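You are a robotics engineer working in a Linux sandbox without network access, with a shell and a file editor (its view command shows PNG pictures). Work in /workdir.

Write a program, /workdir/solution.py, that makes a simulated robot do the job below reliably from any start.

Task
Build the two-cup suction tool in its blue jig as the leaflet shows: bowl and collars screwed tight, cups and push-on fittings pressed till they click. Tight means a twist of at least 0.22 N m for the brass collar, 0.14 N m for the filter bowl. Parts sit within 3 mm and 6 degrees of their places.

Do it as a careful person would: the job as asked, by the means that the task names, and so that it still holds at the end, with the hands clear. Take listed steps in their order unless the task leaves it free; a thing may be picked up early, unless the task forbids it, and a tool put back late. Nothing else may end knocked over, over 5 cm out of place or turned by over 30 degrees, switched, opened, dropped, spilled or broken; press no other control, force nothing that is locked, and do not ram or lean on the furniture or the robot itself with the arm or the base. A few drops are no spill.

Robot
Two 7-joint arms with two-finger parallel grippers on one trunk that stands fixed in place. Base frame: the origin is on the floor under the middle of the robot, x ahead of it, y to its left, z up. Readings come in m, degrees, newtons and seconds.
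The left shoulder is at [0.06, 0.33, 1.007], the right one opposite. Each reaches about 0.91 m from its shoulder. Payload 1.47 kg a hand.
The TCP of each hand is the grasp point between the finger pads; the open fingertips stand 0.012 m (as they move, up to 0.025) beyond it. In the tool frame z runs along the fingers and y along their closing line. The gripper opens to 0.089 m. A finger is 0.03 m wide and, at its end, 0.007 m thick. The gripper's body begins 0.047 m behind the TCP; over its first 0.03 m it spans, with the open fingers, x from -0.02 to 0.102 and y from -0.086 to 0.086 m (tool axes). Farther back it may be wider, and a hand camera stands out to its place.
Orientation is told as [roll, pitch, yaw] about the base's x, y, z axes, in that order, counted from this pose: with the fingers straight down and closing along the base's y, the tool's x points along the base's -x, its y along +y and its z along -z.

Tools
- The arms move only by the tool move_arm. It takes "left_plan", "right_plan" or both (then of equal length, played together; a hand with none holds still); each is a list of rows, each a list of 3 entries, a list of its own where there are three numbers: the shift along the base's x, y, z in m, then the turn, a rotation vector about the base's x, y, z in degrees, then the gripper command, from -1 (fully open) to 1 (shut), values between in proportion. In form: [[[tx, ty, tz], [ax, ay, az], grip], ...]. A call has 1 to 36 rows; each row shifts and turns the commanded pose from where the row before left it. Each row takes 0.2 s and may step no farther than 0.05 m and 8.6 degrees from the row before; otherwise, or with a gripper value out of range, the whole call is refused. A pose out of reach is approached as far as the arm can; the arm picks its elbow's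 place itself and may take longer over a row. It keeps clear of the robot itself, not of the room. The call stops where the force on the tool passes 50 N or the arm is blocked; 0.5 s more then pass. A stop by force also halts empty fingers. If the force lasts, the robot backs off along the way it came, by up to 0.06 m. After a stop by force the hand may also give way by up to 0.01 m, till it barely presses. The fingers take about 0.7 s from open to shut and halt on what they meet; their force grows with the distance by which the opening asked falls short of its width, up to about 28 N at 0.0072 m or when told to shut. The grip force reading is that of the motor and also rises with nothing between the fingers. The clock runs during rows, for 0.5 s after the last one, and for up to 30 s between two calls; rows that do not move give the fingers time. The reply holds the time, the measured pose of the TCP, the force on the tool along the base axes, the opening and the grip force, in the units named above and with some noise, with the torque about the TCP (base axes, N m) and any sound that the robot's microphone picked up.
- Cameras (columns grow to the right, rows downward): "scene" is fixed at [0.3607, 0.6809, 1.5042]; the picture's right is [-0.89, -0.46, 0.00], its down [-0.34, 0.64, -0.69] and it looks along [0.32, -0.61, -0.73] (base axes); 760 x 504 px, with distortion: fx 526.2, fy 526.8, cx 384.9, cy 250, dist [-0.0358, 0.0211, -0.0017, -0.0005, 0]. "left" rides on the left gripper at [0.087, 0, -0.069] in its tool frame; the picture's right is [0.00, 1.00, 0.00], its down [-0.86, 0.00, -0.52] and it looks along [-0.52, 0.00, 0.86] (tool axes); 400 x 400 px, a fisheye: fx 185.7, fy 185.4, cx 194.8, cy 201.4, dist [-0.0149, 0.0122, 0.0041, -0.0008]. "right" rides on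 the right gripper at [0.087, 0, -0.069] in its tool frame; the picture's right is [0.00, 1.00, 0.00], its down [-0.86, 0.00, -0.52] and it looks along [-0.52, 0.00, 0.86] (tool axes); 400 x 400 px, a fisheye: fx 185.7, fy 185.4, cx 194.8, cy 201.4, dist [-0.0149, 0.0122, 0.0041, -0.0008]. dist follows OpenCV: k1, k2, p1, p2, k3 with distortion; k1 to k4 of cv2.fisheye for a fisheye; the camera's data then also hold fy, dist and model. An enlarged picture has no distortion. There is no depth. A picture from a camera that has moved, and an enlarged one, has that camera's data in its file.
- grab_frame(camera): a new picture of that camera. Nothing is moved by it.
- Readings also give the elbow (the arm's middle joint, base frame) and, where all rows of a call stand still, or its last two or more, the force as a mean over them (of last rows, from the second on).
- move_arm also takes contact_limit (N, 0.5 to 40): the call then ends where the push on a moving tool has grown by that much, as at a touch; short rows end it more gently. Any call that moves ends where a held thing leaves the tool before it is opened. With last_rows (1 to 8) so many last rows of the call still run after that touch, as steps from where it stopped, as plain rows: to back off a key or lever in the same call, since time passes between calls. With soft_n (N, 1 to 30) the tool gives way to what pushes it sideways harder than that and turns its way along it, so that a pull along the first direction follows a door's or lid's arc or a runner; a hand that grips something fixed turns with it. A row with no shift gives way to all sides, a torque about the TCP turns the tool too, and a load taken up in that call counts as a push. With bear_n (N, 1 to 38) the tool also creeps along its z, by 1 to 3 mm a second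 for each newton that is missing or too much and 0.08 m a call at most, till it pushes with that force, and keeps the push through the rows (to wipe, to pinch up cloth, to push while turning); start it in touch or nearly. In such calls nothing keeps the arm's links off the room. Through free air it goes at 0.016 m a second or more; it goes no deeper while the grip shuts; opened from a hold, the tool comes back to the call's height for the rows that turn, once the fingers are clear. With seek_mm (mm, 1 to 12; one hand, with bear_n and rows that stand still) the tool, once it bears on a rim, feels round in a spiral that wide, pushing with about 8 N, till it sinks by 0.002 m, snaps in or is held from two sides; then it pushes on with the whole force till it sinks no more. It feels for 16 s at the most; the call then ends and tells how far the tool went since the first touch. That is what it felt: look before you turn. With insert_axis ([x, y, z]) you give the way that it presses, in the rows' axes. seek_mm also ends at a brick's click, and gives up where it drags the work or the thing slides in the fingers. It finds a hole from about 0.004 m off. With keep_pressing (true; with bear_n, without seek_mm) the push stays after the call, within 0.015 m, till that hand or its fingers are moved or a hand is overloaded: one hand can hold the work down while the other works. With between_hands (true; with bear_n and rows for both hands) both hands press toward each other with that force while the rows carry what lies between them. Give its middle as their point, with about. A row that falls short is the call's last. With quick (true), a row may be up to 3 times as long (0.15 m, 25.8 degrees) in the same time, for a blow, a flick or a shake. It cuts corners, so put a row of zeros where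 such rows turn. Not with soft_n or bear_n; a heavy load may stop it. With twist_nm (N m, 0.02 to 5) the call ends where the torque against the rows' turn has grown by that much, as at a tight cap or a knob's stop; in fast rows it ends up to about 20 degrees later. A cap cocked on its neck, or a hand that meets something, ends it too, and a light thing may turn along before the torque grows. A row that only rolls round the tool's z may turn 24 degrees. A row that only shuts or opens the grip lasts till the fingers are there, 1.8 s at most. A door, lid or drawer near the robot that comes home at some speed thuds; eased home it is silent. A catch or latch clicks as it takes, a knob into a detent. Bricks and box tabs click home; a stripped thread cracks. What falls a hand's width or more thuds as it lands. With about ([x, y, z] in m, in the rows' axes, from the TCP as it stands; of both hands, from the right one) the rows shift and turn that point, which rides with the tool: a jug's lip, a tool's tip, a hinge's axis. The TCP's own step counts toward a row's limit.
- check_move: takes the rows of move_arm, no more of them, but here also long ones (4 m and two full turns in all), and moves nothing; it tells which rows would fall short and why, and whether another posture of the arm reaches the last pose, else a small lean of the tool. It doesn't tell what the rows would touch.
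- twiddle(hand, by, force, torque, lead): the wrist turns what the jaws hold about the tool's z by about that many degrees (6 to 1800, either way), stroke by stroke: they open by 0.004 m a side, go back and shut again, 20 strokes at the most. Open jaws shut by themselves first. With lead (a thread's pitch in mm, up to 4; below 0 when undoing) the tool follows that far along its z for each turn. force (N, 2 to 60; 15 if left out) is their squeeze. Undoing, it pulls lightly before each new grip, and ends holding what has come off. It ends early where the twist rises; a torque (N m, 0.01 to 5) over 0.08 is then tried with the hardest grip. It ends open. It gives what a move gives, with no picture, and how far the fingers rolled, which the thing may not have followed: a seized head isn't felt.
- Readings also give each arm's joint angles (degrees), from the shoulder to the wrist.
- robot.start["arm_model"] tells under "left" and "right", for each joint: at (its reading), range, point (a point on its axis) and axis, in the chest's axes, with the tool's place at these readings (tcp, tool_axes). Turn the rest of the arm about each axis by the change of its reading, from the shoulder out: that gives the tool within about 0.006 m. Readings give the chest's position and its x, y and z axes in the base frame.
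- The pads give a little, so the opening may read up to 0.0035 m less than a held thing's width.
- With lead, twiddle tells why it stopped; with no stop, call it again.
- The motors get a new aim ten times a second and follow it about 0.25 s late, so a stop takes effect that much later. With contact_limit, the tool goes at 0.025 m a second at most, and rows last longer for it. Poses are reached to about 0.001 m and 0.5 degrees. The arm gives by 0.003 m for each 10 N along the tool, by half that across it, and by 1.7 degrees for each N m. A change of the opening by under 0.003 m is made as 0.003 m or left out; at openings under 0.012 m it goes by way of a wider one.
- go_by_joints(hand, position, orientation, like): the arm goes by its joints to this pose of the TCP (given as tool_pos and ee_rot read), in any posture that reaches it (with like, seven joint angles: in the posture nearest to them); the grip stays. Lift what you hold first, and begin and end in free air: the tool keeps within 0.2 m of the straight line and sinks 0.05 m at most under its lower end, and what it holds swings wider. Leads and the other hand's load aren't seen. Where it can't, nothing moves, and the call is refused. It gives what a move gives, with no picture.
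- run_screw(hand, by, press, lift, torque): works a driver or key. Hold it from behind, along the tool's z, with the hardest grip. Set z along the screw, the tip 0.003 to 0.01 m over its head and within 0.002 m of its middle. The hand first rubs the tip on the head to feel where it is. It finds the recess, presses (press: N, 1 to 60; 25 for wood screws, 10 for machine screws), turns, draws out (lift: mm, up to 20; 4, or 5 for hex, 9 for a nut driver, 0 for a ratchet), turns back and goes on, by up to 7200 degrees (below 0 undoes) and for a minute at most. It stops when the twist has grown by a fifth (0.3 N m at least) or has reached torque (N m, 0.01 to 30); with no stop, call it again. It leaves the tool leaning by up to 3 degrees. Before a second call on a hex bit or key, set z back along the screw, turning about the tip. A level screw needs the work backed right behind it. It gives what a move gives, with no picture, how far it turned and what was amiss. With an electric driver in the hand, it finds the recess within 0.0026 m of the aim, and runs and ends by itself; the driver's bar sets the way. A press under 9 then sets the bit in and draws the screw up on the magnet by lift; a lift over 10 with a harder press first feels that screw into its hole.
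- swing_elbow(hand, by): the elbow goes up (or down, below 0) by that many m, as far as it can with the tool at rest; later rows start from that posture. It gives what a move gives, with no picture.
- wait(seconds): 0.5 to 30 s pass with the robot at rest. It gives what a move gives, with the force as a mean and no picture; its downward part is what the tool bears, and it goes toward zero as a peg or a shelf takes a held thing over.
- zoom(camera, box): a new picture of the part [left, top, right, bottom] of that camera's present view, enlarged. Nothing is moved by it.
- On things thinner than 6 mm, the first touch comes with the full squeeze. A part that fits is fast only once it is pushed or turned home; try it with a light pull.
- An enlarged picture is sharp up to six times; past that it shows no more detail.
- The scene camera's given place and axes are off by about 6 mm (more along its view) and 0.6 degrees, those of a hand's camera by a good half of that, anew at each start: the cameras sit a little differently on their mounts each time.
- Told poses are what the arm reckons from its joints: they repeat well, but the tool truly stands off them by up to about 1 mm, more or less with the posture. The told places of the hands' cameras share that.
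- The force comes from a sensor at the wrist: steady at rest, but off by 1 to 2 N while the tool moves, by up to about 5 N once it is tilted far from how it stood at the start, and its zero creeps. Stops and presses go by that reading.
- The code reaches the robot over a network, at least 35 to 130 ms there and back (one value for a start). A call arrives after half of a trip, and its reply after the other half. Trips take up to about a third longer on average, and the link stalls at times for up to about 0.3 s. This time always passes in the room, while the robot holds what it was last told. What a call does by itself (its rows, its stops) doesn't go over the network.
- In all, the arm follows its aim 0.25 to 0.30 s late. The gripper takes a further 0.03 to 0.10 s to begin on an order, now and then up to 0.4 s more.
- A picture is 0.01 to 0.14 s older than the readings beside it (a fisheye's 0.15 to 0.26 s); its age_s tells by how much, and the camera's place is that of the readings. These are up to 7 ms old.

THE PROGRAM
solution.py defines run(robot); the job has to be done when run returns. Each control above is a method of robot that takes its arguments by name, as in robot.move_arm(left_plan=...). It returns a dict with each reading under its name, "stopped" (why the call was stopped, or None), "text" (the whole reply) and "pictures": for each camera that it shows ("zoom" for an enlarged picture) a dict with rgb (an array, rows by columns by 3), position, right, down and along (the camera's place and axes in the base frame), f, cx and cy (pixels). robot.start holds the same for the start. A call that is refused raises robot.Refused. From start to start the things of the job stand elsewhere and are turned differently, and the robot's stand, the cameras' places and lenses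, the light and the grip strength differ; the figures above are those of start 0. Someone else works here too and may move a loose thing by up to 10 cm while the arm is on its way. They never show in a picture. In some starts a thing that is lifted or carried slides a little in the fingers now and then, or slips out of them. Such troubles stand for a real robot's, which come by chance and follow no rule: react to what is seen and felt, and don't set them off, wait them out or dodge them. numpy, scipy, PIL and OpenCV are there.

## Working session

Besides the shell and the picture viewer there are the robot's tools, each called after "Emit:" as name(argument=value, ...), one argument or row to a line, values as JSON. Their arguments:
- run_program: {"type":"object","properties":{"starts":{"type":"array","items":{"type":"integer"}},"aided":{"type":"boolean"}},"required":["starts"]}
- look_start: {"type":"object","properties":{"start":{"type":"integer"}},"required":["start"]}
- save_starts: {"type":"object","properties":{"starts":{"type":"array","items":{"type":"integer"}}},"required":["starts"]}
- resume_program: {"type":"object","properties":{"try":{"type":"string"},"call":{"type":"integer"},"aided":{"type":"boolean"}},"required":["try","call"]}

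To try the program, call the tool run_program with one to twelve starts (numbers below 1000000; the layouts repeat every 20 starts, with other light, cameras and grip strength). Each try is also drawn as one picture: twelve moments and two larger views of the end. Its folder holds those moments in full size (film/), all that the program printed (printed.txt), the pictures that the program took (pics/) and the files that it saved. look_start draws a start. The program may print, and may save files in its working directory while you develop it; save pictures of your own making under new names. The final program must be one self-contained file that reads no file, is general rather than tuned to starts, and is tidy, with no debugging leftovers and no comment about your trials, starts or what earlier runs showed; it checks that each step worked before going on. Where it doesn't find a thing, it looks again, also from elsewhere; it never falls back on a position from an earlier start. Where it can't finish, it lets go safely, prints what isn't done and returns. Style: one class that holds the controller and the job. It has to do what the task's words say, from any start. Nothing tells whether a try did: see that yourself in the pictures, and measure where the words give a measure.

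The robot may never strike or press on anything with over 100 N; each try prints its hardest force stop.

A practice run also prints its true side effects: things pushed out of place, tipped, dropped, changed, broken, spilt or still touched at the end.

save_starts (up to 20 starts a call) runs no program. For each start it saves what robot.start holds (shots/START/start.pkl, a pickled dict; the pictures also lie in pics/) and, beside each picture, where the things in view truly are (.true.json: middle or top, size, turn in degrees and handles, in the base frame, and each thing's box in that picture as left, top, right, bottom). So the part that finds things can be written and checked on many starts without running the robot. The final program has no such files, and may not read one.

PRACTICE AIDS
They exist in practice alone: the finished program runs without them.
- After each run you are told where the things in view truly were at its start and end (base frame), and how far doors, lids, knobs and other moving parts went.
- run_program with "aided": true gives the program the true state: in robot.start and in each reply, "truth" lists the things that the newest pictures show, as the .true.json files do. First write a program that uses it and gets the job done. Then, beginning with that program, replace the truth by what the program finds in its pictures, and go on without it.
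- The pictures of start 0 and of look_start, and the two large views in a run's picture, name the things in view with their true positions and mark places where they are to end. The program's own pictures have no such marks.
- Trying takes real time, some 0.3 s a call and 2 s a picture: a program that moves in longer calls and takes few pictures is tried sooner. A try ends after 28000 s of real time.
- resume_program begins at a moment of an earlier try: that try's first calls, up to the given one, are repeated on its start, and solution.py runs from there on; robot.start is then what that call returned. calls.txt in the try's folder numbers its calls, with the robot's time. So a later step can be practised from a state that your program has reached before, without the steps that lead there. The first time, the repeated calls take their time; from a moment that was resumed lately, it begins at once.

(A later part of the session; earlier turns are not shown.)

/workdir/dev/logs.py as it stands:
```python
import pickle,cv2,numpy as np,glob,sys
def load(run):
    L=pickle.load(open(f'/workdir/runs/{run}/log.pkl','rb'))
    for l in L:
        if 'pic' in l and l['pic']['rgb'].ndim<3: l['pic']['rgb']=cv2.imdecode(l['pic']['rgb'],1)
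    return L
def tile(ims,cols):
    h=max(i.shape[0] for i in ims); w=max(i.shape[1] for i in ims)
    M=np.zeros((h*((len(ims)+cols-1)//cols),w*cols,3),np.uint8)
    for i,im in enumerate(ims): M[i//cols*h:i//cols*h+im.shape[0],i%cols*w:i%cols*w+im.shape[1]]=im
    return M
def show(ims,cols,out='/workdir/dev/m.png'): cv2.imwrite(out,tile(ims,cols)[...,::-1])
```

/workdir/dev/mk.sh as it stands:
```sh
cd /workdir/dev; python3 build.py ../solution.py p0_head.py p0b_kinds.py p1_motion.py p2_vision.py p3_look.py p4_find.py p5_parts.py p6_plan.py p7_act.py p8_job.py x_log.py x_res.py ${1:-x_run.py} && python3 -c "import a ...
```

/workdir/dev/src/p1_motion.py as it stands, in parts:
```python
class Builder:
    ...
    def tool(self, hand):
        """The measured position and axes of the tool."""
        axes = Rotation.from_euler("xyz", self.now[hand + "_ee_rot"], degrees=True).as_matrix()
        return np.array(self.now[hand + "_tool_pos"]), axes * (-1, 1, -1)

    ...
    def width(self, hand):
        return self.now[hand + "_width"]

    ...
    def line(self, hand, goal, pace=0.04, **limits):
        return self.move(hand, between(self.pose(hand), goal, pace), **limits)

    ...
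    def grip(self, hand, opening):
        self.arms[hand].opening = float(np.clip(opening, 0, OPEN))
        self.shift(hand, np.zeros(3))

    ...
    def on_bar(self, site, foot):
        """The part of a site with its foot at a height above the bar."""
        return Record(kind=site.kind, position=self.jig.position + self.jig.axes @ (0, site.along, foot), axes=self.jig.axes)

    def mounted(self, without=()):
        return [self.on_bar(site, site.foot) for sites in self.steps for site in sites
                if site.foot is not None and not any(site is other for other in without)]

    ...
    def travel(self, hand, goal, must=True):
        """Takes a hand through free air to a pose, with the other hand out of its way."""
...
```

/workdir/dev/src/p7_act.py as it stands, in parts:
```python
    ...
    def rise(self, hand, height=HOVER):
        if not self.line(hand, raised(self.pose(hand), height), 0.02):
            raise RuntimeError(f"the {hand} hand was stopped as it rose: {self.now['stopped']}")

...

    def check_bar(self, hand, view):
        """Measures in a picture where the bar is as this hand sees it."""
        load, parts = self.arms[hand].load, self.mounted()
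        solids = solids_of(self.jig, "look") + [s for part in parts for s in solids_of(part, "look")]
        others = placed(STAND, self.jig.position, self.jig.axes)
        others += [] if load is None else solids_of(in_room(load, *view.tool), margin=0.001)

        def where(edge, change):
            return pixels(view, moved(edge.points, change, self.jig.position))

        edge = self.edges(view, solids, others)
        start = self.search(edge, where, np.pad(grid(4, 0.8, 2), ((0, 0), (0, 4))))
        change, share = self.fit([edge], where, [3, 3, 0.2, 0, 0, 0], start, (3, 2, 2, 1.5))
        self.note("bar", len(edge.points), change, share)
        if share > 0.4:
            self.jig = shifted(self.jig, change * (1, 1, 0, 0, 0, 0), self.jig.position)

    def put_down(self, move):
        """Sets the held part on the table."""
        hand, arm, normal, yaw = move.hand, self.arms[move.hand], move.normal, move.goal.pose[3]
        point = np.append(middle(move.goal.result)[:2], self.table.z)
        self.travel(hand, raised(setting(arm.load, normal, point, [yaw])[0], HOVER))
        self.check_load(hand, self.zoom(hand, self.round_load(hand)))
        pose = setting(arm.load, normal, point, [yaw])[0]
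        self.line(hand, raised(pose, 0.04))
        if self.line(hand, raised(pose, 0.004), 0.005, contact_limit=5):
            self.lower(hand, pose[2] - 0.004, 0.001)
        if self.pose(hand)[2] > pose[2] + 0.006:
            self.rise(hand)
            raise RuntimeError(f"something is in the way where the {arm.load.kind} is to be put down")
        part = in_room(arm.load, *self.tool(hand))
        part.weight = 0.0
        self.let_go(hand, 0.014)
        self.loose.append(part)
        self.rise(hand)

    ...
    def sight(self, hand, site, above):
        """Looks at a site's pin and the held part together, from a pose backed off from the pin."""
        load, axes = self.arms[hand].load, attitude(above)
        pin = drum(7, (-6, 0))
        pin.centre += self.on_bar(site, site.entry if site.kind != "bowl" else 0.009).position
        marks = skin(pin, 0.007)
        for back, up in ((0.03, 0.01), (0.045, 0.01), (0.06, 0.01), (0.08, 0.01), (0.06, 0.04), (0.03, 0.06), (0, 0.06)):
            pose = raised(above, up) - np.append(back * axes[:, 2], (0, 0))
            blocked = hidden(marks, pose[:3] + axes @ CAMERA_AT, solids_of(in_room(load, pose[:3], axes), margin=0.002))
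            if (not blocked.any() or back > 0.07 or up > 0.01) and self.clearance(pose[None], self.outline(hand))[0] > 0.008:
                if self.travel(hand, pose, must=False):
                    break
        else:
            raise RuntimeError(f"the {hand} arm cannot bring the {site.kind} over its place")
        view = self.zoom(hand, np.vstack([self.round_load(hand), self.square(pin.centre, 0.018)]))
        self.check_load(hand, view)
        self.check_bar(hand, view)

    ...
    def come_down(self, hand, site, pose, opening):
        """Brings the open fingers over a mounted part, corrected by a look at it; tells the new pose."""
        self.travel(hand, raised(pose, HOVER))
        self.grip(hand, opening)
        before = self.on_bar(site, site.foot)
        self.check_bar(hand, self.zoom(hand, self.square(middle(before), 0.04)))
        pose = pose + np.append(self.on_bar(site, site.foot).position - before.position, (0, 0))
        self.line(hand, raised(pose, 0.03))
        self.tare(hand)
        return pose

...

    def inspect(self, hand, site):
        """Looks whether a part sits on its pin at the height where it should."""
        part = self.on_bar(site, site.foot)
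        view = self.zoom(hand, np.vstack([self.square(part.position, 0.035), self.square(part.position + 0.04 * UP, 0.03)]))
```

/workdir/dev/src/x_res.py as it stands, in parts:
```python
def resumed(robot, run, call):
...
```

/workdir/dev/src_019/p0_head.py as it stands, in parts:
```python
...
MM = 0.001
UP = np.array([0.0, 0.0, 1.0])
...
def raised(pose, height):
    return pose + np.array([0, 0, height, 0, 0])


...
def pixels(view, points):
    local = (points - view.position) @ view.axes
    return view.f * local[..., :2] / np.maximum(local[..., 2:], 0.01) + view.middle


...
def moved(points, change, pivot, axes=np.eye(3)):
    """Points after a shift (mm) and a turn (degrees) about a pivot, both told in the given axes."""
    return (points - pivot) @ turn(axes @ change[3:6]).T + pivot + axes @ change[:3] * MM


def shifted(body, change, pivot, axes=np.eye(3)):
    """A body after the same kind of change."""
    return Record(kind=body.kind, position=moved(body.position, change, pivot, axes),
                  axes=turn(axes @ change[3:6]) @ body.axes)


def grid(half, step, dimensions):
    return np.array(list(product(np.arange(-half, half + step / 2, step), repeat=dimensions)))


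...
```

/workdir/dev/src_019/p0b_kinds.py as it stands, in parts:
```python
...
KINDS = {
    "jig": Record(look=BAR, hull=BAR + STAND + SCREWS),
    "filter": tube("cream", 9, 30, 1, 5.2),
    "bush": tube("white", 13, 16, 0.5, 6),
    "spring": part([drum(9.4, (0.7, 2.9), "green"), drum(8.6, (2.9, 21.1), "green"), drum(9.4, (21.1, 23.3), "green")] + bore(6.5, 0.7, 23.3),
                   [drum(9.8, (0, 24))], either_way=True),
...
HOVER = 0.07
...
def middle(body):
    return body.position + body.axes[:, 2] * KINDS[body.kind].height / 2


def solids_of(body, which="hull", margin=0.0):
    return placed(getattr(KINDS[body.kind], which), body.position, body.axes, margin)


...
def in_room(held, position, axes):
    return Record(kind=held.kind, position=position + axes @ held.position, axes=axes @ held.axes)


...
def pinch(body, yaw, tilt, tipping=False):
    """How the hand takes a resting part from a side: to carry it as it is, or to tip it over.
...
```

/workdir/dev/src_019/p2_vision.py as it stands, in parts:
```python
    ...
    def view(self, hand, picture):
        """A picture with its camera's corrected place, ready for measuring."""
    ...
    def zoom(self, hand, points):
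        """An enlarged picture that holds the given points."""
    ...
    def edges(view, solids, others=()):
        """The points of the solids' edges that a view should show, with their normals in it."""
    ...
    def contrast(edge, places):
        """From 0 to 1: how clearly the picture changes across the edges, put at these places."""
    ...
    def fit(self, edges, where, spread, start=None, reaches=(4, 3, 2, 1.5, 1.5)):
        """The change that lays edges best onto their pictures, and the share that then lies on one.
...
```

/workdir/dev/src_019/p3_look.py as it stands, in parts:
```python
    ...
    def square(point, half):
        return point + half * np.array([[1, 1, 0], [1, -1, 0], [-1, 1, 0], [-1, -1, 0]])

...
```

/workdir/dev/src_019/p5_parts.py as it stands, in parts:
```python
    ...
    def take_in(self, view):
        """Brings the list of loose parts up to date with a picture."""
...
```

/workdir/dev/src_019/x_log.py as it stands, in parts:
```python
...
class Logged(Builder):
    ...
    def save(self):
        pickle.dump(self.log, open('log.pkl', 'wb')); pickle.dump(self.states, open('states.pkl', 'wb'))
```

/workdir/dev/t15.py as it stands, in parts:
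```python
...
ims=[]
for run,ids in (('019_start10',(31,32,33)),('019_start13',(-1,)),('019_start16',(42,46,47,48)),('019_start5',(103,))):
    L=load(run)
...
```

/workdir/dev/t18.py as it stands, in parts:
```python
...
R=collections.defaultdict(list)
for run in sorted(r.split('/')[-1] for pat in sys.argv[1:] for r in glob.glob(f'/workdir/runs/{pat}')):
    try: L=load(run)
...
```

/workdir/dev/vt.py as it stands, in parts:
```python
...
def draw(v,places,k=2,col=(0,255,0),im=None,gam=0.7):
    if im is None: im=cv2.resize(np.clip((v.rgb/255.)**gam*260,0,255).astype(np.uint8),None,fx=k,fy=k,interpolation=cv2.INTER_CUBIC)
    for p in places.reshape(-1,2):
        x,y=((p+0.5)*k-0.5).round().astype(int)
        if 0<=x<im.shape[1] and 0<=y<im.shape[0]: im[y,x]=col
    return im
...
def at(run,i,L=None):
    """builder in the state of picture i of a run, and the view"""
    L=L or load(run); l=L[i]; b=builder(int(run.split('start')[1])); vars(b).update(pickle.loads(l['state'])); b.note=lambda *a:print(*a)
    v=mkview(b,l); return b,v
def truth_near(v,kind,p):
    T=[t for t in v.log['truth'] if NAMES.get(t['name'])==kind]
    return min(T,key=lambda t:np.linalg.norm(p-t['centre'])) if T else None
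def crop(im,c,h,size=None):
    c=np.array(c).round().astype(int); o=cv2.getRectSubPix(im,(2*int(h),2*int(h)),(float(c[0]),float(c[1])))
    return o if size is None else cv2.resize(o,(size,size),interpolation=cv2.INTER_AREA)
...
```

Emit:
resume_program(
  try="runs/019_start5",
  call=932,
  aided=true,
)

```text
start 5: the program ran to its end; ended at 1623 s after 120 calls; force stops 0; side effects: none; picture: runs/024_start5/film.png
truly, at the start (base frame, m): guide bush middle [0.826, 0.32, 0.748], turned 10.0 degrees; stem spring middle [0.447, 0.238, 0.752], turned 0.0 degrees; stem sleeve middle [0.651, 0.425, 0.753], turned -67.0 degrees; guide bush middle [0.474, -0.18, 0.748], turned 83.0 degrees; stem spring middle [0.565, -0.003, 0.752], turned 62.0 degrees; stem sleeve middle [0.742, -0.369, 0.753], turned -83.0 degrees; filter element middle [0.551, 0.392, 0.755], turned -24.0 degrees; brass collar middle [0.506, 0.251, 0.746], turned -6.0 degrees; bellows cup middle [0.499, 0.165, 0.752], turned -179.0 degrees; brass collar middle [0.553, -0.225, 0.746], turned 122.0 degrees; bellows cup middle [0.662, -0.214, 0.752], turned -172.0 degrees; filter bowl middle [0.521, -0.089, 0.757], turned -66.0 degrees; vacuum sensor middle [0.58, 0.119, 0.752], turned -155.0 degrees; vacuum ejector middle [0.582, 0.059, 0.753], turned -111.0 degrees; bronze silencer middle [0.554, -0.316, 0.749], turned -51.0 degrees; tool bar middle [0.68, 0.04, 0.825], turned -90.0 degrees
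truly, at the end (base frame, m): guide bush middle [0.68, 0.165, 0.814], turned -5.0 degrees; stem spring middle [0.68, 0.165, 0.834], turned -4.0 degrees; stem sleeve middle [0.68, 0.165, 0.859], turned -67.0 degrees; guide bush middle [0.679, -0.084, 0.814], turned 87.0 degrees; stem spring middle [0.68, -0.085, 0.834], turned 100.0 degrees; stem sleeve middle [0.68, -0.085, 0.859], turned -78.0 degrees; filter element middle [0.68, 0.1, 0.83], turned -28.0 degrees; brass collar middle [0.68, 0.165, 0.878], turned -19.0 degrees; bellows cup middle [0.499, 0.165, 0.752], turned -179.0 degrees; brass collar middle [0.68, -0.085, 0.878], turned 114.0 degrees; bellows cup middle [0.622, -0.22, 0.752], turned 115.0 degrees; filter bowl middle [0.68, 0.1, 0.83], turned 82.0 degrees; vacuum sensor middle [0.68, 0.04, 0.824], turned -34.0 degrees; vacuum ejector middle [0.68, -0.02, 0.824], turned 90.0 degrees; bronze silencer middle [0.68, -0.02, 0.846], turned 74.0 degrees; tool bar middle [0.68, 0.04, 0.825], turned -90.0 degrees
empty 936 0.07 0.07 0.1 [0.9, 0.2, -0.3]
empty 937 0.05 0.05 0.0 [0.8, 0.1, -0.3]
empty 938 0.046 0.046 0.0 [0.9, 0.3, -0.4]
empty 939 0.042 0.042 0.1 [0.9, 0.2, -0.4]
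wait 940 0.042 0.042 0.1 [0.8, 0.1, -0.5]
right 2 0.052 1.3
   0.052 0.8
right 5 0.0495 1.8
   0.0495 2.0
right 8 0.0455 0.1
   0.0455 0.1
right 11 0.0425 0.0
   0.0425 0.2
hold 0.0425 0.2
hold 0.0425 0.1
hold 0.0435 0.1
hold 0.0435 0.1
hold 0.0435 0.0
hold 0.0435 0.1
hold 0.0435 0.0
FAILED 1052 RuntimeError('the cup did not click')
```

```bash
cd /workdir/dev && cat > src/x_e1.py <<'E'
def run(robot):
    b = resumed(robot, '019_start5', 932); h = 'left'
    for a in b.arms.values(): a.parked = False
    b.arms['left'].opening = b.width('left'); b.arms['right'].opening = b.width('right')
    def cup():
        b.take_in(b.zoom(h, b.square(middle(part), 0.06)))
        T = [t for t in b.truth if t['name'] == 'bellows cup']; t = min(T, key=lambda t: np.linalg.norm(middle(part) - t['centre']))
        return t
    part = max((p for p in b.loose if p.kind == 'cup'), key=lambda p: p.position[1])
    for tilt, low in ((0, 1.5), (10, 1.5), (0, 10), (25, 1.5)):
        pose = raised(pinch(part, 165, tilt).pose, (low - 4) * MM)
        b.travel(h, raised(pose, HOVER)); b.grip(h, 0.07); t = cup(); print('TRY', tilt, low, t['centre'], t['tilt'], middle(part))
        part.position = np.array(t['centre']) - 0.012 * UP
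        pose = raised(pinch(part, 165, tilt).pose, (low - 4) * MM)
        b.line(h, raised(pose, 0.05)); b.line(h, pose, 0.005)
        out = []
        for s in (-2, 2, 5, 8, 11, 14, 18):
            b.grip(h, 0.054 - s * MM); out.append((b.width(h), b.now[h + '_finger_force']))
            if s in (2, 11): t = cup(); out.append((t['centre'], t['tilt']))
        print(out)
        b.grip(h, 0.07); b.rise(h)
    b.save()
E
sh mk.sh x_e1.py
```

```text
1795 ../solution.py
```

Emit:
resume_program(
  try="runs/019_start5",
  call=932,
  aided=true,
)

```text
start 5: the program ran to its end; ended at 1561 s after 68 calls; force stops 0; side effects: none; picture: runs/025_start5/film.png
truly, at the start (base frame, m): guide bush middle [0.826, 0.32, 0.748], turned 10.0 degrees; stem spring middle [0.447, 0.238, 0.752], turned 0.0 degrees; stem sleeve middle [0.651, 0.425, 0.753], turned -67.0 degrees; guide bush middle [0.474, -0.18, 0.748], turned 83.0 degrees; stem spring middle [0.565, -0.003, 0.752], turned 62.0 degrees; stem sleeve middle [0.742, -0.369, 0.753], turned -83.0 degrees; filter element middle [0.551, 0.392, 0.755], turned -24.0 degrees; brass collar middle [0.506, 0.251, 0.746], turned -6.0 degrees; bellows cup middle [0.499, 0.165, 0.752], turned -179.0 degrees; brass collar middle [0.553, -0.225, 0.746], turned 122.0 degrees; bellows cup middle [0.662, -0.214, 0.752], turned -172.0 degrees; filter bowl middle [0.521, -0.089, 0.757], turned -66.0 degrees; vacuum sensor middle [0.58, 0.119, 0.752], turned -155.0 degrees; vacuum ejector middle [0.582, 0.059, 0.753], turned -111.0 degrees; bronze silencer middle [0.554, -0.316, 0.749], turned -51.0 degrees; tool bar middle [0.68, 0.04, 0.825], turned -90.0 degrees
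truly, at the end (base frame, m): guide bush middle [0.68, 0.165, 0.814], turned -5.0 degrees; stem spring middle [0.68, 0.165, 0.834], turned -4.0 degrees; stem sleeve middle [0.68, 0.165, 0.859], turned -67.0 degrees; guide bush middle [0.679, -0.084, 0.814], turned 87.0 degrees; stem spring middle [0.68, -0.085, 0.834], turned 100.0 degrees; stem sleeve middle [0.68, -0.085, 0.859], turned -78.0 degrees; filter element middle [0.68, 0.1, 0.83], turned -28.0 degrees; brass collar middle [0.68, 0.165, 0.878], turned -19.0 degrees; bellows cup middle [0.498, 0.165, 0.752], turned 180.0 degrees; brass collar middle [0.68, -0.085, 0.878], turned 114.0 degrees; bellows cup middle [0.662, -0.214, 0.752], turned -172.0 degrees; filter bowl middle [0.68, 0.1, 0.83], turned 82.0 degrees; vacuum sensor middle [0.68, 0.04, 0.824], turned -34.0 degrees; vacuum ejector middle [0.68, -0.02, 0.824], turned 90.0 degrees; bronze silencer middle [0.68, -0.02, 0.846], turned 74.0 degrees; tool bar middle [0.68, 0.04, 0.825], turned -90.0 degrees
TRY 0 1.5 [0.499, 0.165, 0.752] 0 [0.499 0.165 0.752]
[(0.056, 0.0), (0.052, 0.2), ([0.499, 0.165, 0.752], 0), (0.0495, 0.9), (0.0467, 3.0), (0.0445, 5.1), ([0.499, 0.164, 0.752], 0), (0.042, 7.4), (0.04, 11.0)]
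TRY 10 1.5 [0.499, 0.165, 0.752] 0 [0.499 0.165 0.752]
[(0.0555, 0.0), (0.052, 0.9), ([0.499, 0.165, 0.752], 0), (0.0495, 0.9), (0.0467, 3.0), (0.0445, 4.5), ([0.499, 0.166, 0.752], 0), (0.042, 6.5), (0.0395, 11.4)]
TRY 0 10 [0.499, 0.166, 0.752] 0 [0.498 0.166 0.752]
[(0.056, 0.1), (0.0525, 0.8), ([0.498, 0.166, 0.752], 0), (0.0493, 2.7), (0.0473, 2.1), (0.0447, 5.1), ([0.498, 0.166, 0.752], 0), (0.0425, 7.0), (0.0395, 11.7)]
TRY 25 1.5 [0.498, 0.166, 0.752] 0 [0.499 0.166 0.752]
[(0.0565, 0.0), (0.0525, 0.6), ([0.498, 0.165, 0.752], 0), (0.0505, 0.3), (0.0467, 3.3), (0.0447, 5.3), ([0.498, 0.165, 0.752], 0), (0.0425, 7.3), (0.0395, 12.5)]
```

```bash
cd /workdir/dev && head -12 ../runs/024_start5/notes.txt | cut -c1-170; python3 - <<'E'
from vt import *
L=load('024_start5'); L2=load('025_start5')
print([(l['tag'],[t['centre'] for t in l['truth'] if t['name']=='bellows cup']) for l in L])
show([l['pic']['rgb'] for l in L[:2]+L2[:3]+L2[-2:-1]],3)
E
```

```text
940 1487 advance cup 2
940 1487 move right cup [  0.661  -0.214   0.768 195.     10.   ] [  0.68   -0.086   0.914 195.     10.   ] 0.086
947 1498 STOP stopped in row 1 (right hand): the held thing left the tool; the commanded pose is now the measured one
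951 1504 STOP stopped in row 1 (right hand): the held thing left the tool; the commanded pose is now the measured one
958 1515 load cup [ 3.714 -0.627  0.066  0.     0.062  0.   ] 0.067
958 1515 SLID 1 [-123.8  113.8  211.2] 0
958 1515 bar 261 [-1.548  1.245 -0.012  0.     0.     0.   ] 0.709
967 1526 sink True -2.011 [ 0.2  0.2 -0.1]
970 1529 advance cup 1
974 1532 bar 776 [-0.315 -0.125 -0.044  0.     0.     0.   ] 0.522
978 1539 touch -6.077 [-0.102  0.3   -0.209]
979 1540 bear [-0.1  0.3 -2. ] [-0.002  0.2   -0.109]
[('pick', [[0.499, 0.165, 0.752], [0.662, -0.214, 0.752]]), ('sight', [[0.499, 0.165, 0.752], [0.622, -0.22, 0.752]]), ('inspect', [[0.499, 0.165, 0.752], [0.622, -0.22, 0.752]]), ('come_down', [[0.499, 0.165, 0.752], [0.622, -0.22, 0.752]]), ('come_down', [[0.499, 0.165, 0.752], [0.622, -0.22, 0.752]]), ('come_down', [[0.499, 0.165, 0.752], [0.622, -0.22, 0.752]]), ('come_down', [[0.499, 0.165, 0.752], [0.622, -0.22, 0.752]]), ('come_down', [[0.499, 0.165, 0.752], [0.622, -0.22, 0.752]]), ('come_down', [[0.499, 0.165, 0.752], [0.622, -0.22, 0.752]])]
```

View /workdir/dev/m.png

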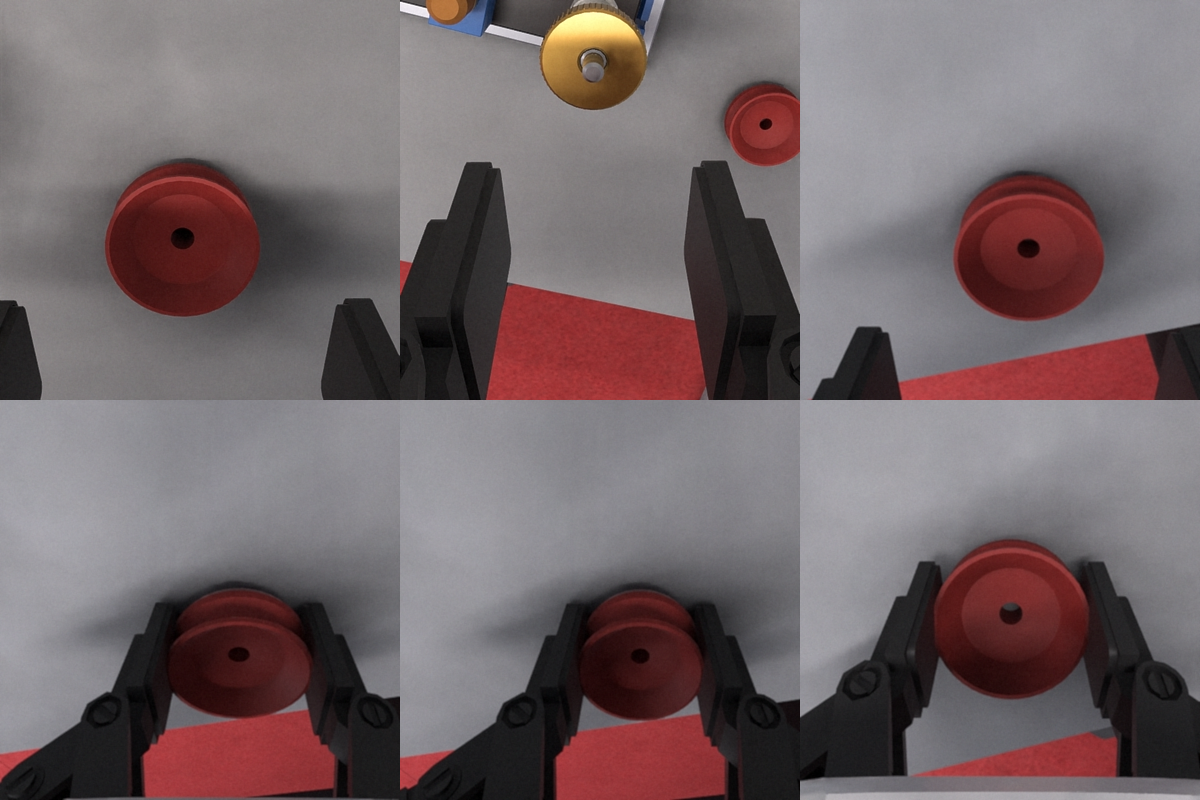

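```bash
cd /workdir/dev && cat > t19.py <<'E'
from vt import *
import glob,collections
R=collections.defaultdict(list); rng=np.random.default_rng(0)
slides=np.array([(x,0,z,0,p,0) for x,z in grid(8,1,2) for p in (-12,-6,0,6,12)])
for run in sorted(r.split('/')[-1] for pat in sys.argv[1:] for r in glob.glob(f'/workdir/runs/{pat}')):
    try: L=load(run)
    except Exception: continue
    for i,l in enumerate(L):
        if l['tag'] not in('sight','put_down') : continue
        b,v=at(run,i,L); h=l['hand']
        if b.arms[h].load is None: continue
        p0=in_room(b.arms[h].load,*v.tool); axes=v.tool[1]; row=[]
        for d in ((0,0,0,0,0,0),(0,0,4,0,0,0),(4,0,0,0,0,0),(0,0,0,0,9,0),(-3,0,3,0,-6,0)):
            body=shifted(p0,-np.array(d,float),middle(p0),axes); pivot=middle(body)
            edge=b.edges(v,solids_of(body,'look'))
            where=lambda e,c: pixels(v,moved(e.points,c,pivot,axes))
            sc=b.contrast(edge,np.array([where(edge,c) for c in slides])).mean(1)
            near=np.abs(slides).max(1)<=1; best=slides[sc.argmax()]
            row+= [sc[near].max(), sc.max()-sc[near].max(), np.linalg.norm((best-d)[[0,2]]), abs(best-d)[4]]
        R[p0.kind].append(row)
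for k,r in R.items():
    r=np.array(r); print(k,len(r)); print('   mean',r.mean(0)); print('   max ',r.max(0)); print('   min ',r.min(0))
E
export OMP_NUM_THREADS=1; time python3 t19.py '019*' '018*'
```

```text
filter 10
   mean [0.42 0.01 3.04 4.2  0.16 0.28 2.07 3.6  0.19 0.25 3.04 4.2  0.25 0.14 4.03 3.6  0.29 0.13 2.07 3.6 ]
   max  [ 0.69  0.04 10.63 12.    0.22  0.6   5.   12.    0.26  0.53 10.63 12.    0.46  0.24  8.49  9.    0.56  0.2   5.   12.  ]
   min  [0.3  0.   1.   0.   0.1  0.15 1.   0.   0.12 0.14 1.   0.   0.16 0.08 0.   3.   0.21 0.05 1.   0.  ]
bowl 17
   mean [0.46 0.02 1.43 0.35 0.28 0.21 1.45 0.   0.23 0.24 1.21 0.35 0.28 0.15 2.88 3.71 0.3  0.16 1.69 0.71]
   max  [0.59 0.22 5.66 6.   0.45 0.33 5.66 0.   0.3  0.33 5.66 6.   0.37 0.3  8.6  9.   0.41 0.26 5.66 6.  ]
   min  [0.28 0.   0.   0.   0.15 0.08 0.   0.   0.17 0.06 0.   0.   0.15 0.04 1.   3.   0.23 0.   0.   0.  ]
sensor 13
   mean [0.55 0.04 1.49 0.46 0.3  0.3  1.64 0.46 0.23 0.36 1.69 0.46 0.38 0.16 2.98 3.92 0.4  0.19 2.   0.92]
   max  [ 0.75  0.36  2.83  6.    0.48  0.55  4.24  6.    0.56  0.55  4.24  6.    0.45  0.31  9.22 15.    0.55  0.33  5.    6.  ]
   min  [0.21 0.   0.   0.   0.11 0.1  0.   0.   0.16 0.   0.   0.   0.23 0.05 0.   3.   0.25 0.   0.   0.  ]
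ejector 7
   mean [0.64 0.02 1.82 2.57 0.26 0.41 1.45 2.57 0.19 0.49 1.32 1.71 0.4  0.18 2.8  3.86 0.45 0.23 1.82 2.57]
   max  [0.79 0.08 3.61 6.   0.38 0.52 2.24 6.   0.31 0.58 3.61 6.   0.54 0.29 5.66 9.   0.66 0.31 3.61 6.  ]
   min  [0.52 0.   0.   0.   0.13 0.29 0.   0.   0.12 0.38 0.   0.   0.3  0.   1.   3.   0.36 0.13 0.   0.  ]
silencer 5
   mean [0.43 0.1  4.42 2.4  0.23 0.29 6.02 1.2  0.21 0.32 4.42 2.4  0.3  0.18 5.2  4.2  0.31 0.22 4.42 2.4 ]
   max  [ 0.61  0.22  6.4   6.    0.33  0.48 12.21  6.    0.31  0.49  6.4   6.    0.4   0.22  7.07  9.    0.38  0.31  6.4   6.  ]
   min  [0.29 0.02 2.24 0.   0.16 0.18 2.24 0.   0.17 0.19 2.24 0.   0.25 0.09 3.61 3.   0.26 0.11 2.24 0.  ]
bush 2
   mean [0.47 0.   1.21 0.   0.21 0.25 1.21 0.   0.22 0.23 1.21 0.   0.35 0.08 2.3  3.   0.33 0.11 1.21 0.  ]
   max  [0.54 0.   1.41 0.   0.25 0.26 1.41 0.   0.22 0.29 1.41 0.   0.43 0.12 3.61 3.   0.38 0.12 1.41 0.  ]
   min  [0.4  0.   1.   0.   0.16 0.24 1.   0.   0.22 0.18 1.   0.   0.28 0.03 1.   3.   0.29 0.11 1.   0.  ]
spring 2
   mean [ 0.3   0.05  5.82  9.    0.27  0.07  6.52  9.    0.27  0.08  1.62  6.    0.34  0.04  9.92 21.    0.28  0.08  4.04  9.  ]
   max  [ 0.34  0.05 10.63 12.    0.29  0.09 12.04 12.    0.31  0.09  2.24  6.    0.35  0.06 10.63 21.    0.29  0.12  7.07 12.  ]
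   min  [ 0.26  0.04  1.    6.    0.26  0.06  1.    6.    0.23  0.07  1.    6.    0.32  0.03  9.22 21.    0.26  0.03  1.    6.  ]
sleeve 2
   mean [ 0.36  0.07  4.04  6.    0.19  0.23  4.04  6.    0.29  0.13  1.    6.    0.26  0.16  3.95  3.    0.35  0.08  1.   12.  ]
   max  [ 0.36  0.08  7.07  6.    0.2   0.25  7.07  6.    0.29  0.13  1.    6.    0.27  0.17  5.66  3.    0.35  0.09  1.   12.  ]
   min  [ 0.35  0.06  1.    6.    0.18  0.22  1.    6.    0.29  0.13  1.    6.    0.26  0.15  2.24  3.    0.35  0.07  1.   12.  ]
collar 2
   mean [0.38 0.19 4.62 0.   0.22 0.35 4.62 0.   0.28 0.29 4.62 0.   0.38 0.13 6.4  3.   0.39 0.18 4.62 0.  ]
   max  [0.42 0.2  5.   0.   0.23 0.39 5.   0.   0.33 0.39 5.   0.   0.38 0.19 6.4  3.   0.41 0.19 5.   0.  ]
   min  [0.35 0.17 4.24 0.   0.21 0.3  4.24 0.   0.23 0.19 4.24 0.   0.38 0.08 6.4  3.   0.36 0.16 4.24 0.  ]
cup 2
   mean [0.45 0.08 4.95 6.   0.31 0.2  4.24 0.   0.31 0.22 4.95 6.   0.32 0.23 6.36 9.   0.34 0.17 4.24 0.  ]
   max  [ 0.48  0.11  7.07 12.    0.33  0.26  5.66  0.    0.34  0.24  7.07 12.    0.33  0.24  7.07 15.    0.35  0.18  5.66  0.  ]
   min  [0.42 0.05 2.83 0.   0.28 0.15 2.83 0.   0.29 0.19 2.83 0.   0.32 0.21 5.66 3.   0.33 0.15 2.83 0.  ]
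real	0m22.313s
user	0m23.174s
sys	0m0.899s
```

```bash
cd /workdir/dev && cat > t20.py <<'E'
from vt import *
run='019_start5'; L=load(run); ims=[]
for i,l in enumerate(L):
    if l['tag']!='inspect': continue
    b,v=at(run,i,L)
    solids=[s for p in b.mounted() for s in solids_of(p,'look')]+solids_of(b.jig,'look')
    e=b.edges(v,solids); im=draw(v,pixels(v,e.points),k=1); ims.append(cv2.resize(im,(330,330),interpolation=cv2.INTER_AREA))
print(len(ims)); show(ims[:20],5)
E
export OMP_NUM_THREADS=1; python3 t20.py
```

```text
19
```

View /workdir/dev/m.png

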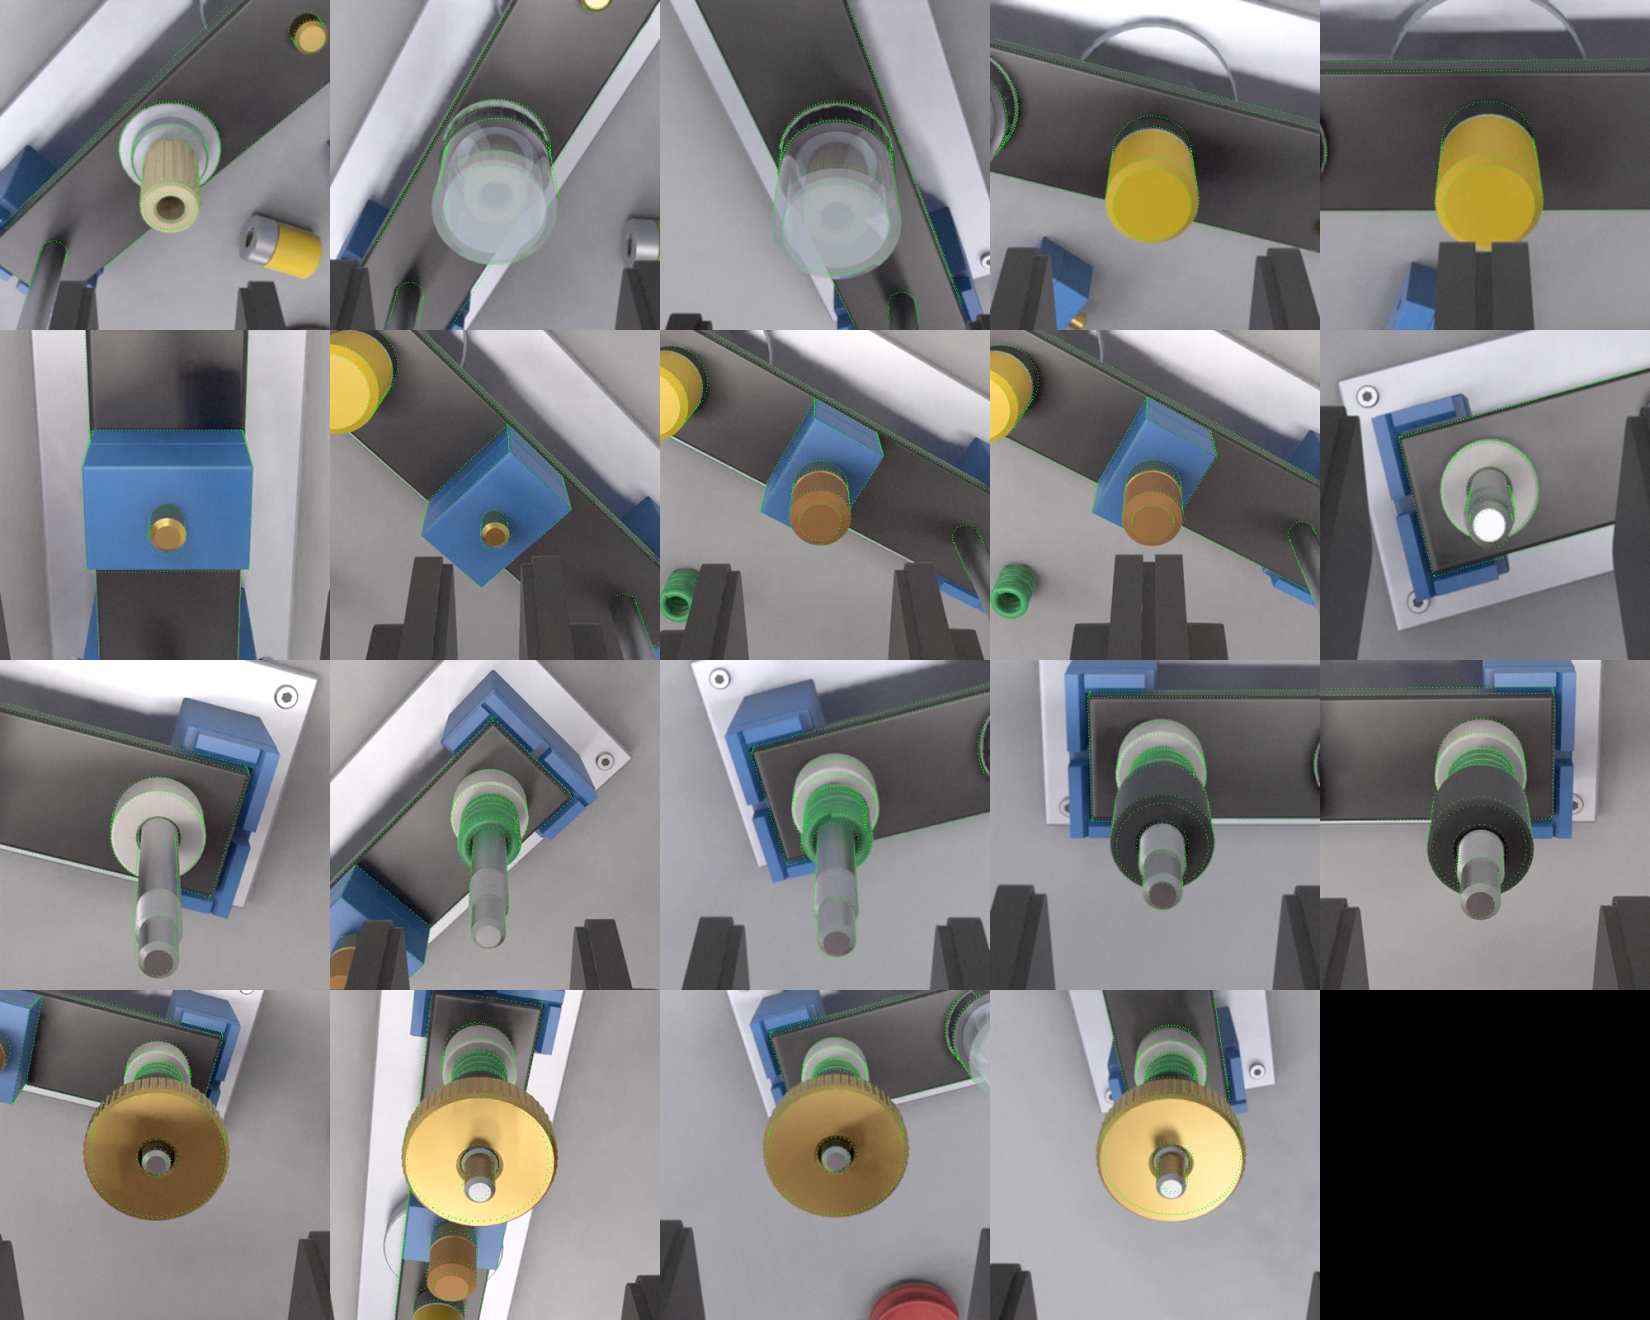

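```bash
cd /workdir/dev && python3 - <<'E'
def sub(p,a,b):
    s=open(p).read(); assert s.count(a)==1,(p,a,s.count(a)); open(p,'w').write(s.replace(a,b))
P='src/p7_act.py'
s=open(P).read(); i=s.index('    def inspect')
s=s[:i]+'''    def measure(self, view, site):
        """The height at which a picture shows a part's foot on its pin, and the share of its edges that agree."""
        self.check_bar(view, [site])
        part = self.on_bar(site, site.foot)
        others = solids_of(self.jig, "look") + [s for other in self.mounted([site]) for s in solids_of(other, "look")]

        def where(edge, change):
            return pixels(view, moved(edge.points, change, middle(part)))

        found = []
        for level in np.arange(site.seat, site.entry + 0.003, 0.002):
            part = self.on_bar(site, level)
            edge = self.edges(view, solids_of(part, "look"), others)
            if len(edge.points) > 30:
                change, share = self.fit([edge], where, [0.3, 0.3, 2, 0, 0, 2 * (not KINDS[site.kind].round)], reaches=(3, 2, 1.5))
                found.append((share - 0.1 * np.linalg.norm(change[:2]) - 0.1 * (abs(level - site.foot) > 0.002), level + change[2] * MM))
        return max(found, default=(0.0, site.foot))[::-1]

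'''+s[i:]
open(P,'w').write(s)
sub(P,'''    def check_bar(self, hand, view):
        """Measures in a picture where the bar is as this hand sees it."""
        load, parts = self.arms[hand].load, self.mounted()''','''    def check_bar(self, view, without=()):
        """Measures in a picture where the bar is as its hand sees it."""
        load, parts = self.arms[view.hand].load, self.mounted(without)''')
sub(P,'''        others += [] if load is None else solids_of(in_room(load, *view.tool), margin=0.001)
''','''        others += [] if load is None else solids_of(in_room(load, *view.tool), margin=0.001)
        others += [s for site in without for s in solids_of(self.on_bar(site, site.foot), margin=0.001)]
''')
sub(P,'self.check_bar(hand, view)','self.check_bar(view)')
sub(P,'self.check_bar(hand, self.zoom(','self.check_bar(self.zoom(')
E
cat > t21.py <<'E'
from vt import *
import glob,collections
R=collections.defaultdict(list)
for run in sorted(r.split('/')[-1] for pat in sys.argv[1:] for r in glob.glob(f'/workdir/runs/{pat}')):
    try: L=load(run)
    except Exception: continue
    for i,l in enumerate(L):
        if l['tag'] not in('inspect','sight') : continue
        b,v=at(run,i,L); b.note=lambda *a:None; S=[s for ss in b.steps for s in ss]
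        if l['tag']=='inspect':
            C=[s for s in S if s.foot is not None and not s.done]; site=C[0]; key=site.kind+' '+('rest' if site.foot==site.rest else 'seat')
        else:
            k=b.arms[l['hand']].load.kind; site=min((s for s in S if s.kind==k and s.foot is None),key=lambda s:np.linalg.norm(b.on_bar(s,0).position-v.tool[0])); site.foot=site.rest; key='absent '+k
        t=time.time(); z,sh=b.measure(v,site); R[key].append(((z-site.foot)/MM,sh))
for k,r in sorted(R.items()):
    r=np.array(r); print(k.ljust(16),len(r),'dz',r[:,0].min().round(1),r[:,0].mean().round(1),r[:,0].max().round(1),'share',r[:,1].min().round(2),r[:,1].mean().round(2),r[:,1].max().round(2))
E
export OMP_NUM_THREADS=1; time python3 t21.py '019*' '018*'
```

```text
absent bowl      6 dz -2.3 -0.3 1.3 share 0.26 0.36 0.48
absent bush      2 dz 3.8 29.0 54.1 share 0.03 0.05 0.07
absent collar    2 dz -1.6 -1.6 -1.5 share 0.16 0.18 0.19
absent cup       2 dz -2.3 -1.0 0.3 share 0.21 0.27 0.32
absent ejector   2 dz -0.4 1.7 3.8 share 0.12 0.24 0.37
absent filter    9 dz -0.4 1.5 3.2 share 0.07 0.12 0.18
absent sensor    4 dz -1.8 -0.8 0.9 share 0.04 0.08 0.15
absent silencer  2 dz -1.2 -1.2 -1.1 share 0.22 0.25 0.29
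absent sleeve    2 dz 0.3 0.6 0.9 share 0.2 0.22 0.25
absent spring    2 dz -0.3 -0.2 -0.2 share 0.16 0.16 0.16
bowl rest        6 dz -0.5 -0.2 0.2 share 0.8 0.83 0.87
bowl seat        6 dz 0.2 2.5 5.6 share 0.45 0.67 0.81
bush rest        2 dz 0.5 0.5 0.6 share 0.78 0.79 0.79
collar rest      2 dz 1.5 1.5 1.6 share 0.34 0.4 0.46
collar seat      2 dz -0.1 0.4 0.9 share 0.39 0.45 0.51
ejector rest     2 dz -1.2 -0.9 -0.7 share 0.87 0.88 0.9
ejector seat     2 dz -1.2 -0.9 -0.7 share 0.88 0.88 0.88
filter rest      9 dz 0.1 0.7 1.2 share 0.51 0.7 0.8
sensor rest      4 dz -0.0 0.6 1.1 share 0.74 0.81 0.85
sensor seat      4 dz -0.4 0.3 1.1 share 0.75 0.81 0.86
silencer rest    2 dz -1.3 -0.3 0.7 share 0.86 0.87 0.88
silencer seat    1 dz 0.7 0.7 0.7 share 0.87 0.87 0.87
sleeve rest      2 dz 0.8 0.9 1.1 share 0.6 0.62 0.65
spring rest      2 dz -0.3 0.3 0.9 share 0.47 0.52 0.58
real	0m17.981s
user	0m17.890s
sys	0m0.088s
```

```bash
cd /workdir/dev && cat > t22.py <<'E'
from vt import *
import glob
ims=[]
for run,kinds in (('019_start5',('bowl','collar','spring')),('019_start16',('bowl',)),('019_start18',('bowl',))):
    L=load(run); seen=set()
    for i,l in enumerate(L):
        if l['tag']!='inspect': continue
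        b,v=at(run,i,L); b.note=lambda *a:None; site=[s for ss in b.steps for s in ss if s.foot is not None and not s.done][0]
        key=(site.kind,site.foot)
        if site.kind not in kinds or key in seen or (site.kind=='bowl' and site.foot==site.rest): continue
        seen.add(key)
        z,sh=b.measure(v,site); p=b.on_bar(site,site.foot); t=truth_near(v,site.kind,middle(p)); print(run,i,site.kind,site.foot,z,sh,t['centre'],middle(p))
        e=b.edges(v,solids_of(p,'look'),solids_of(b.jig,'look')); sc=v.f/np.linalg.norm(middle(p)-v.position)
        ims.append(crop(draw(v,pixels(v,e.points),k=3),3*pixels(v,middle(p)),3*sc*0.028,520))
show(ims,3)
E
export OMP_NUM_THREADS=1; python3 t22.py
```

```text
019_start5 34 bowl 0.0015 0.007088289638998852 0.45378408085685285 [0.68, 0.101, 0.83] [0.68 0.1  0.83]
019_start5 66 spring 0.016 0.01567369571891721 0.5795533368246442 [0.68, -0.085, 0.834] [ 0.68 -0.08  0.83]
019_start5 78 collar 0.0752 0.07670514048315918 0.4600398228239623 [0.681, -0.085, 0.887] [ 0.68 -0.09  0.89]
019_start5 80 collar 0.066 0.06590218778933245 0.513066639481171 [0.68, -0.085, 0.878] [ 0.68 -0.08  0.88]
019_start16 34 bowl 0.0015 0.005215618519544833 0.5905831428601365 [0.629, 0.15, 0.83] [0.63 0.15 0.83]
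019_start18 34 bowl 0.0015 0.0028785433782855287 0.8029529578400436 [0.68, 0.15, 0.83] [0.68 0.15 0.83]
```

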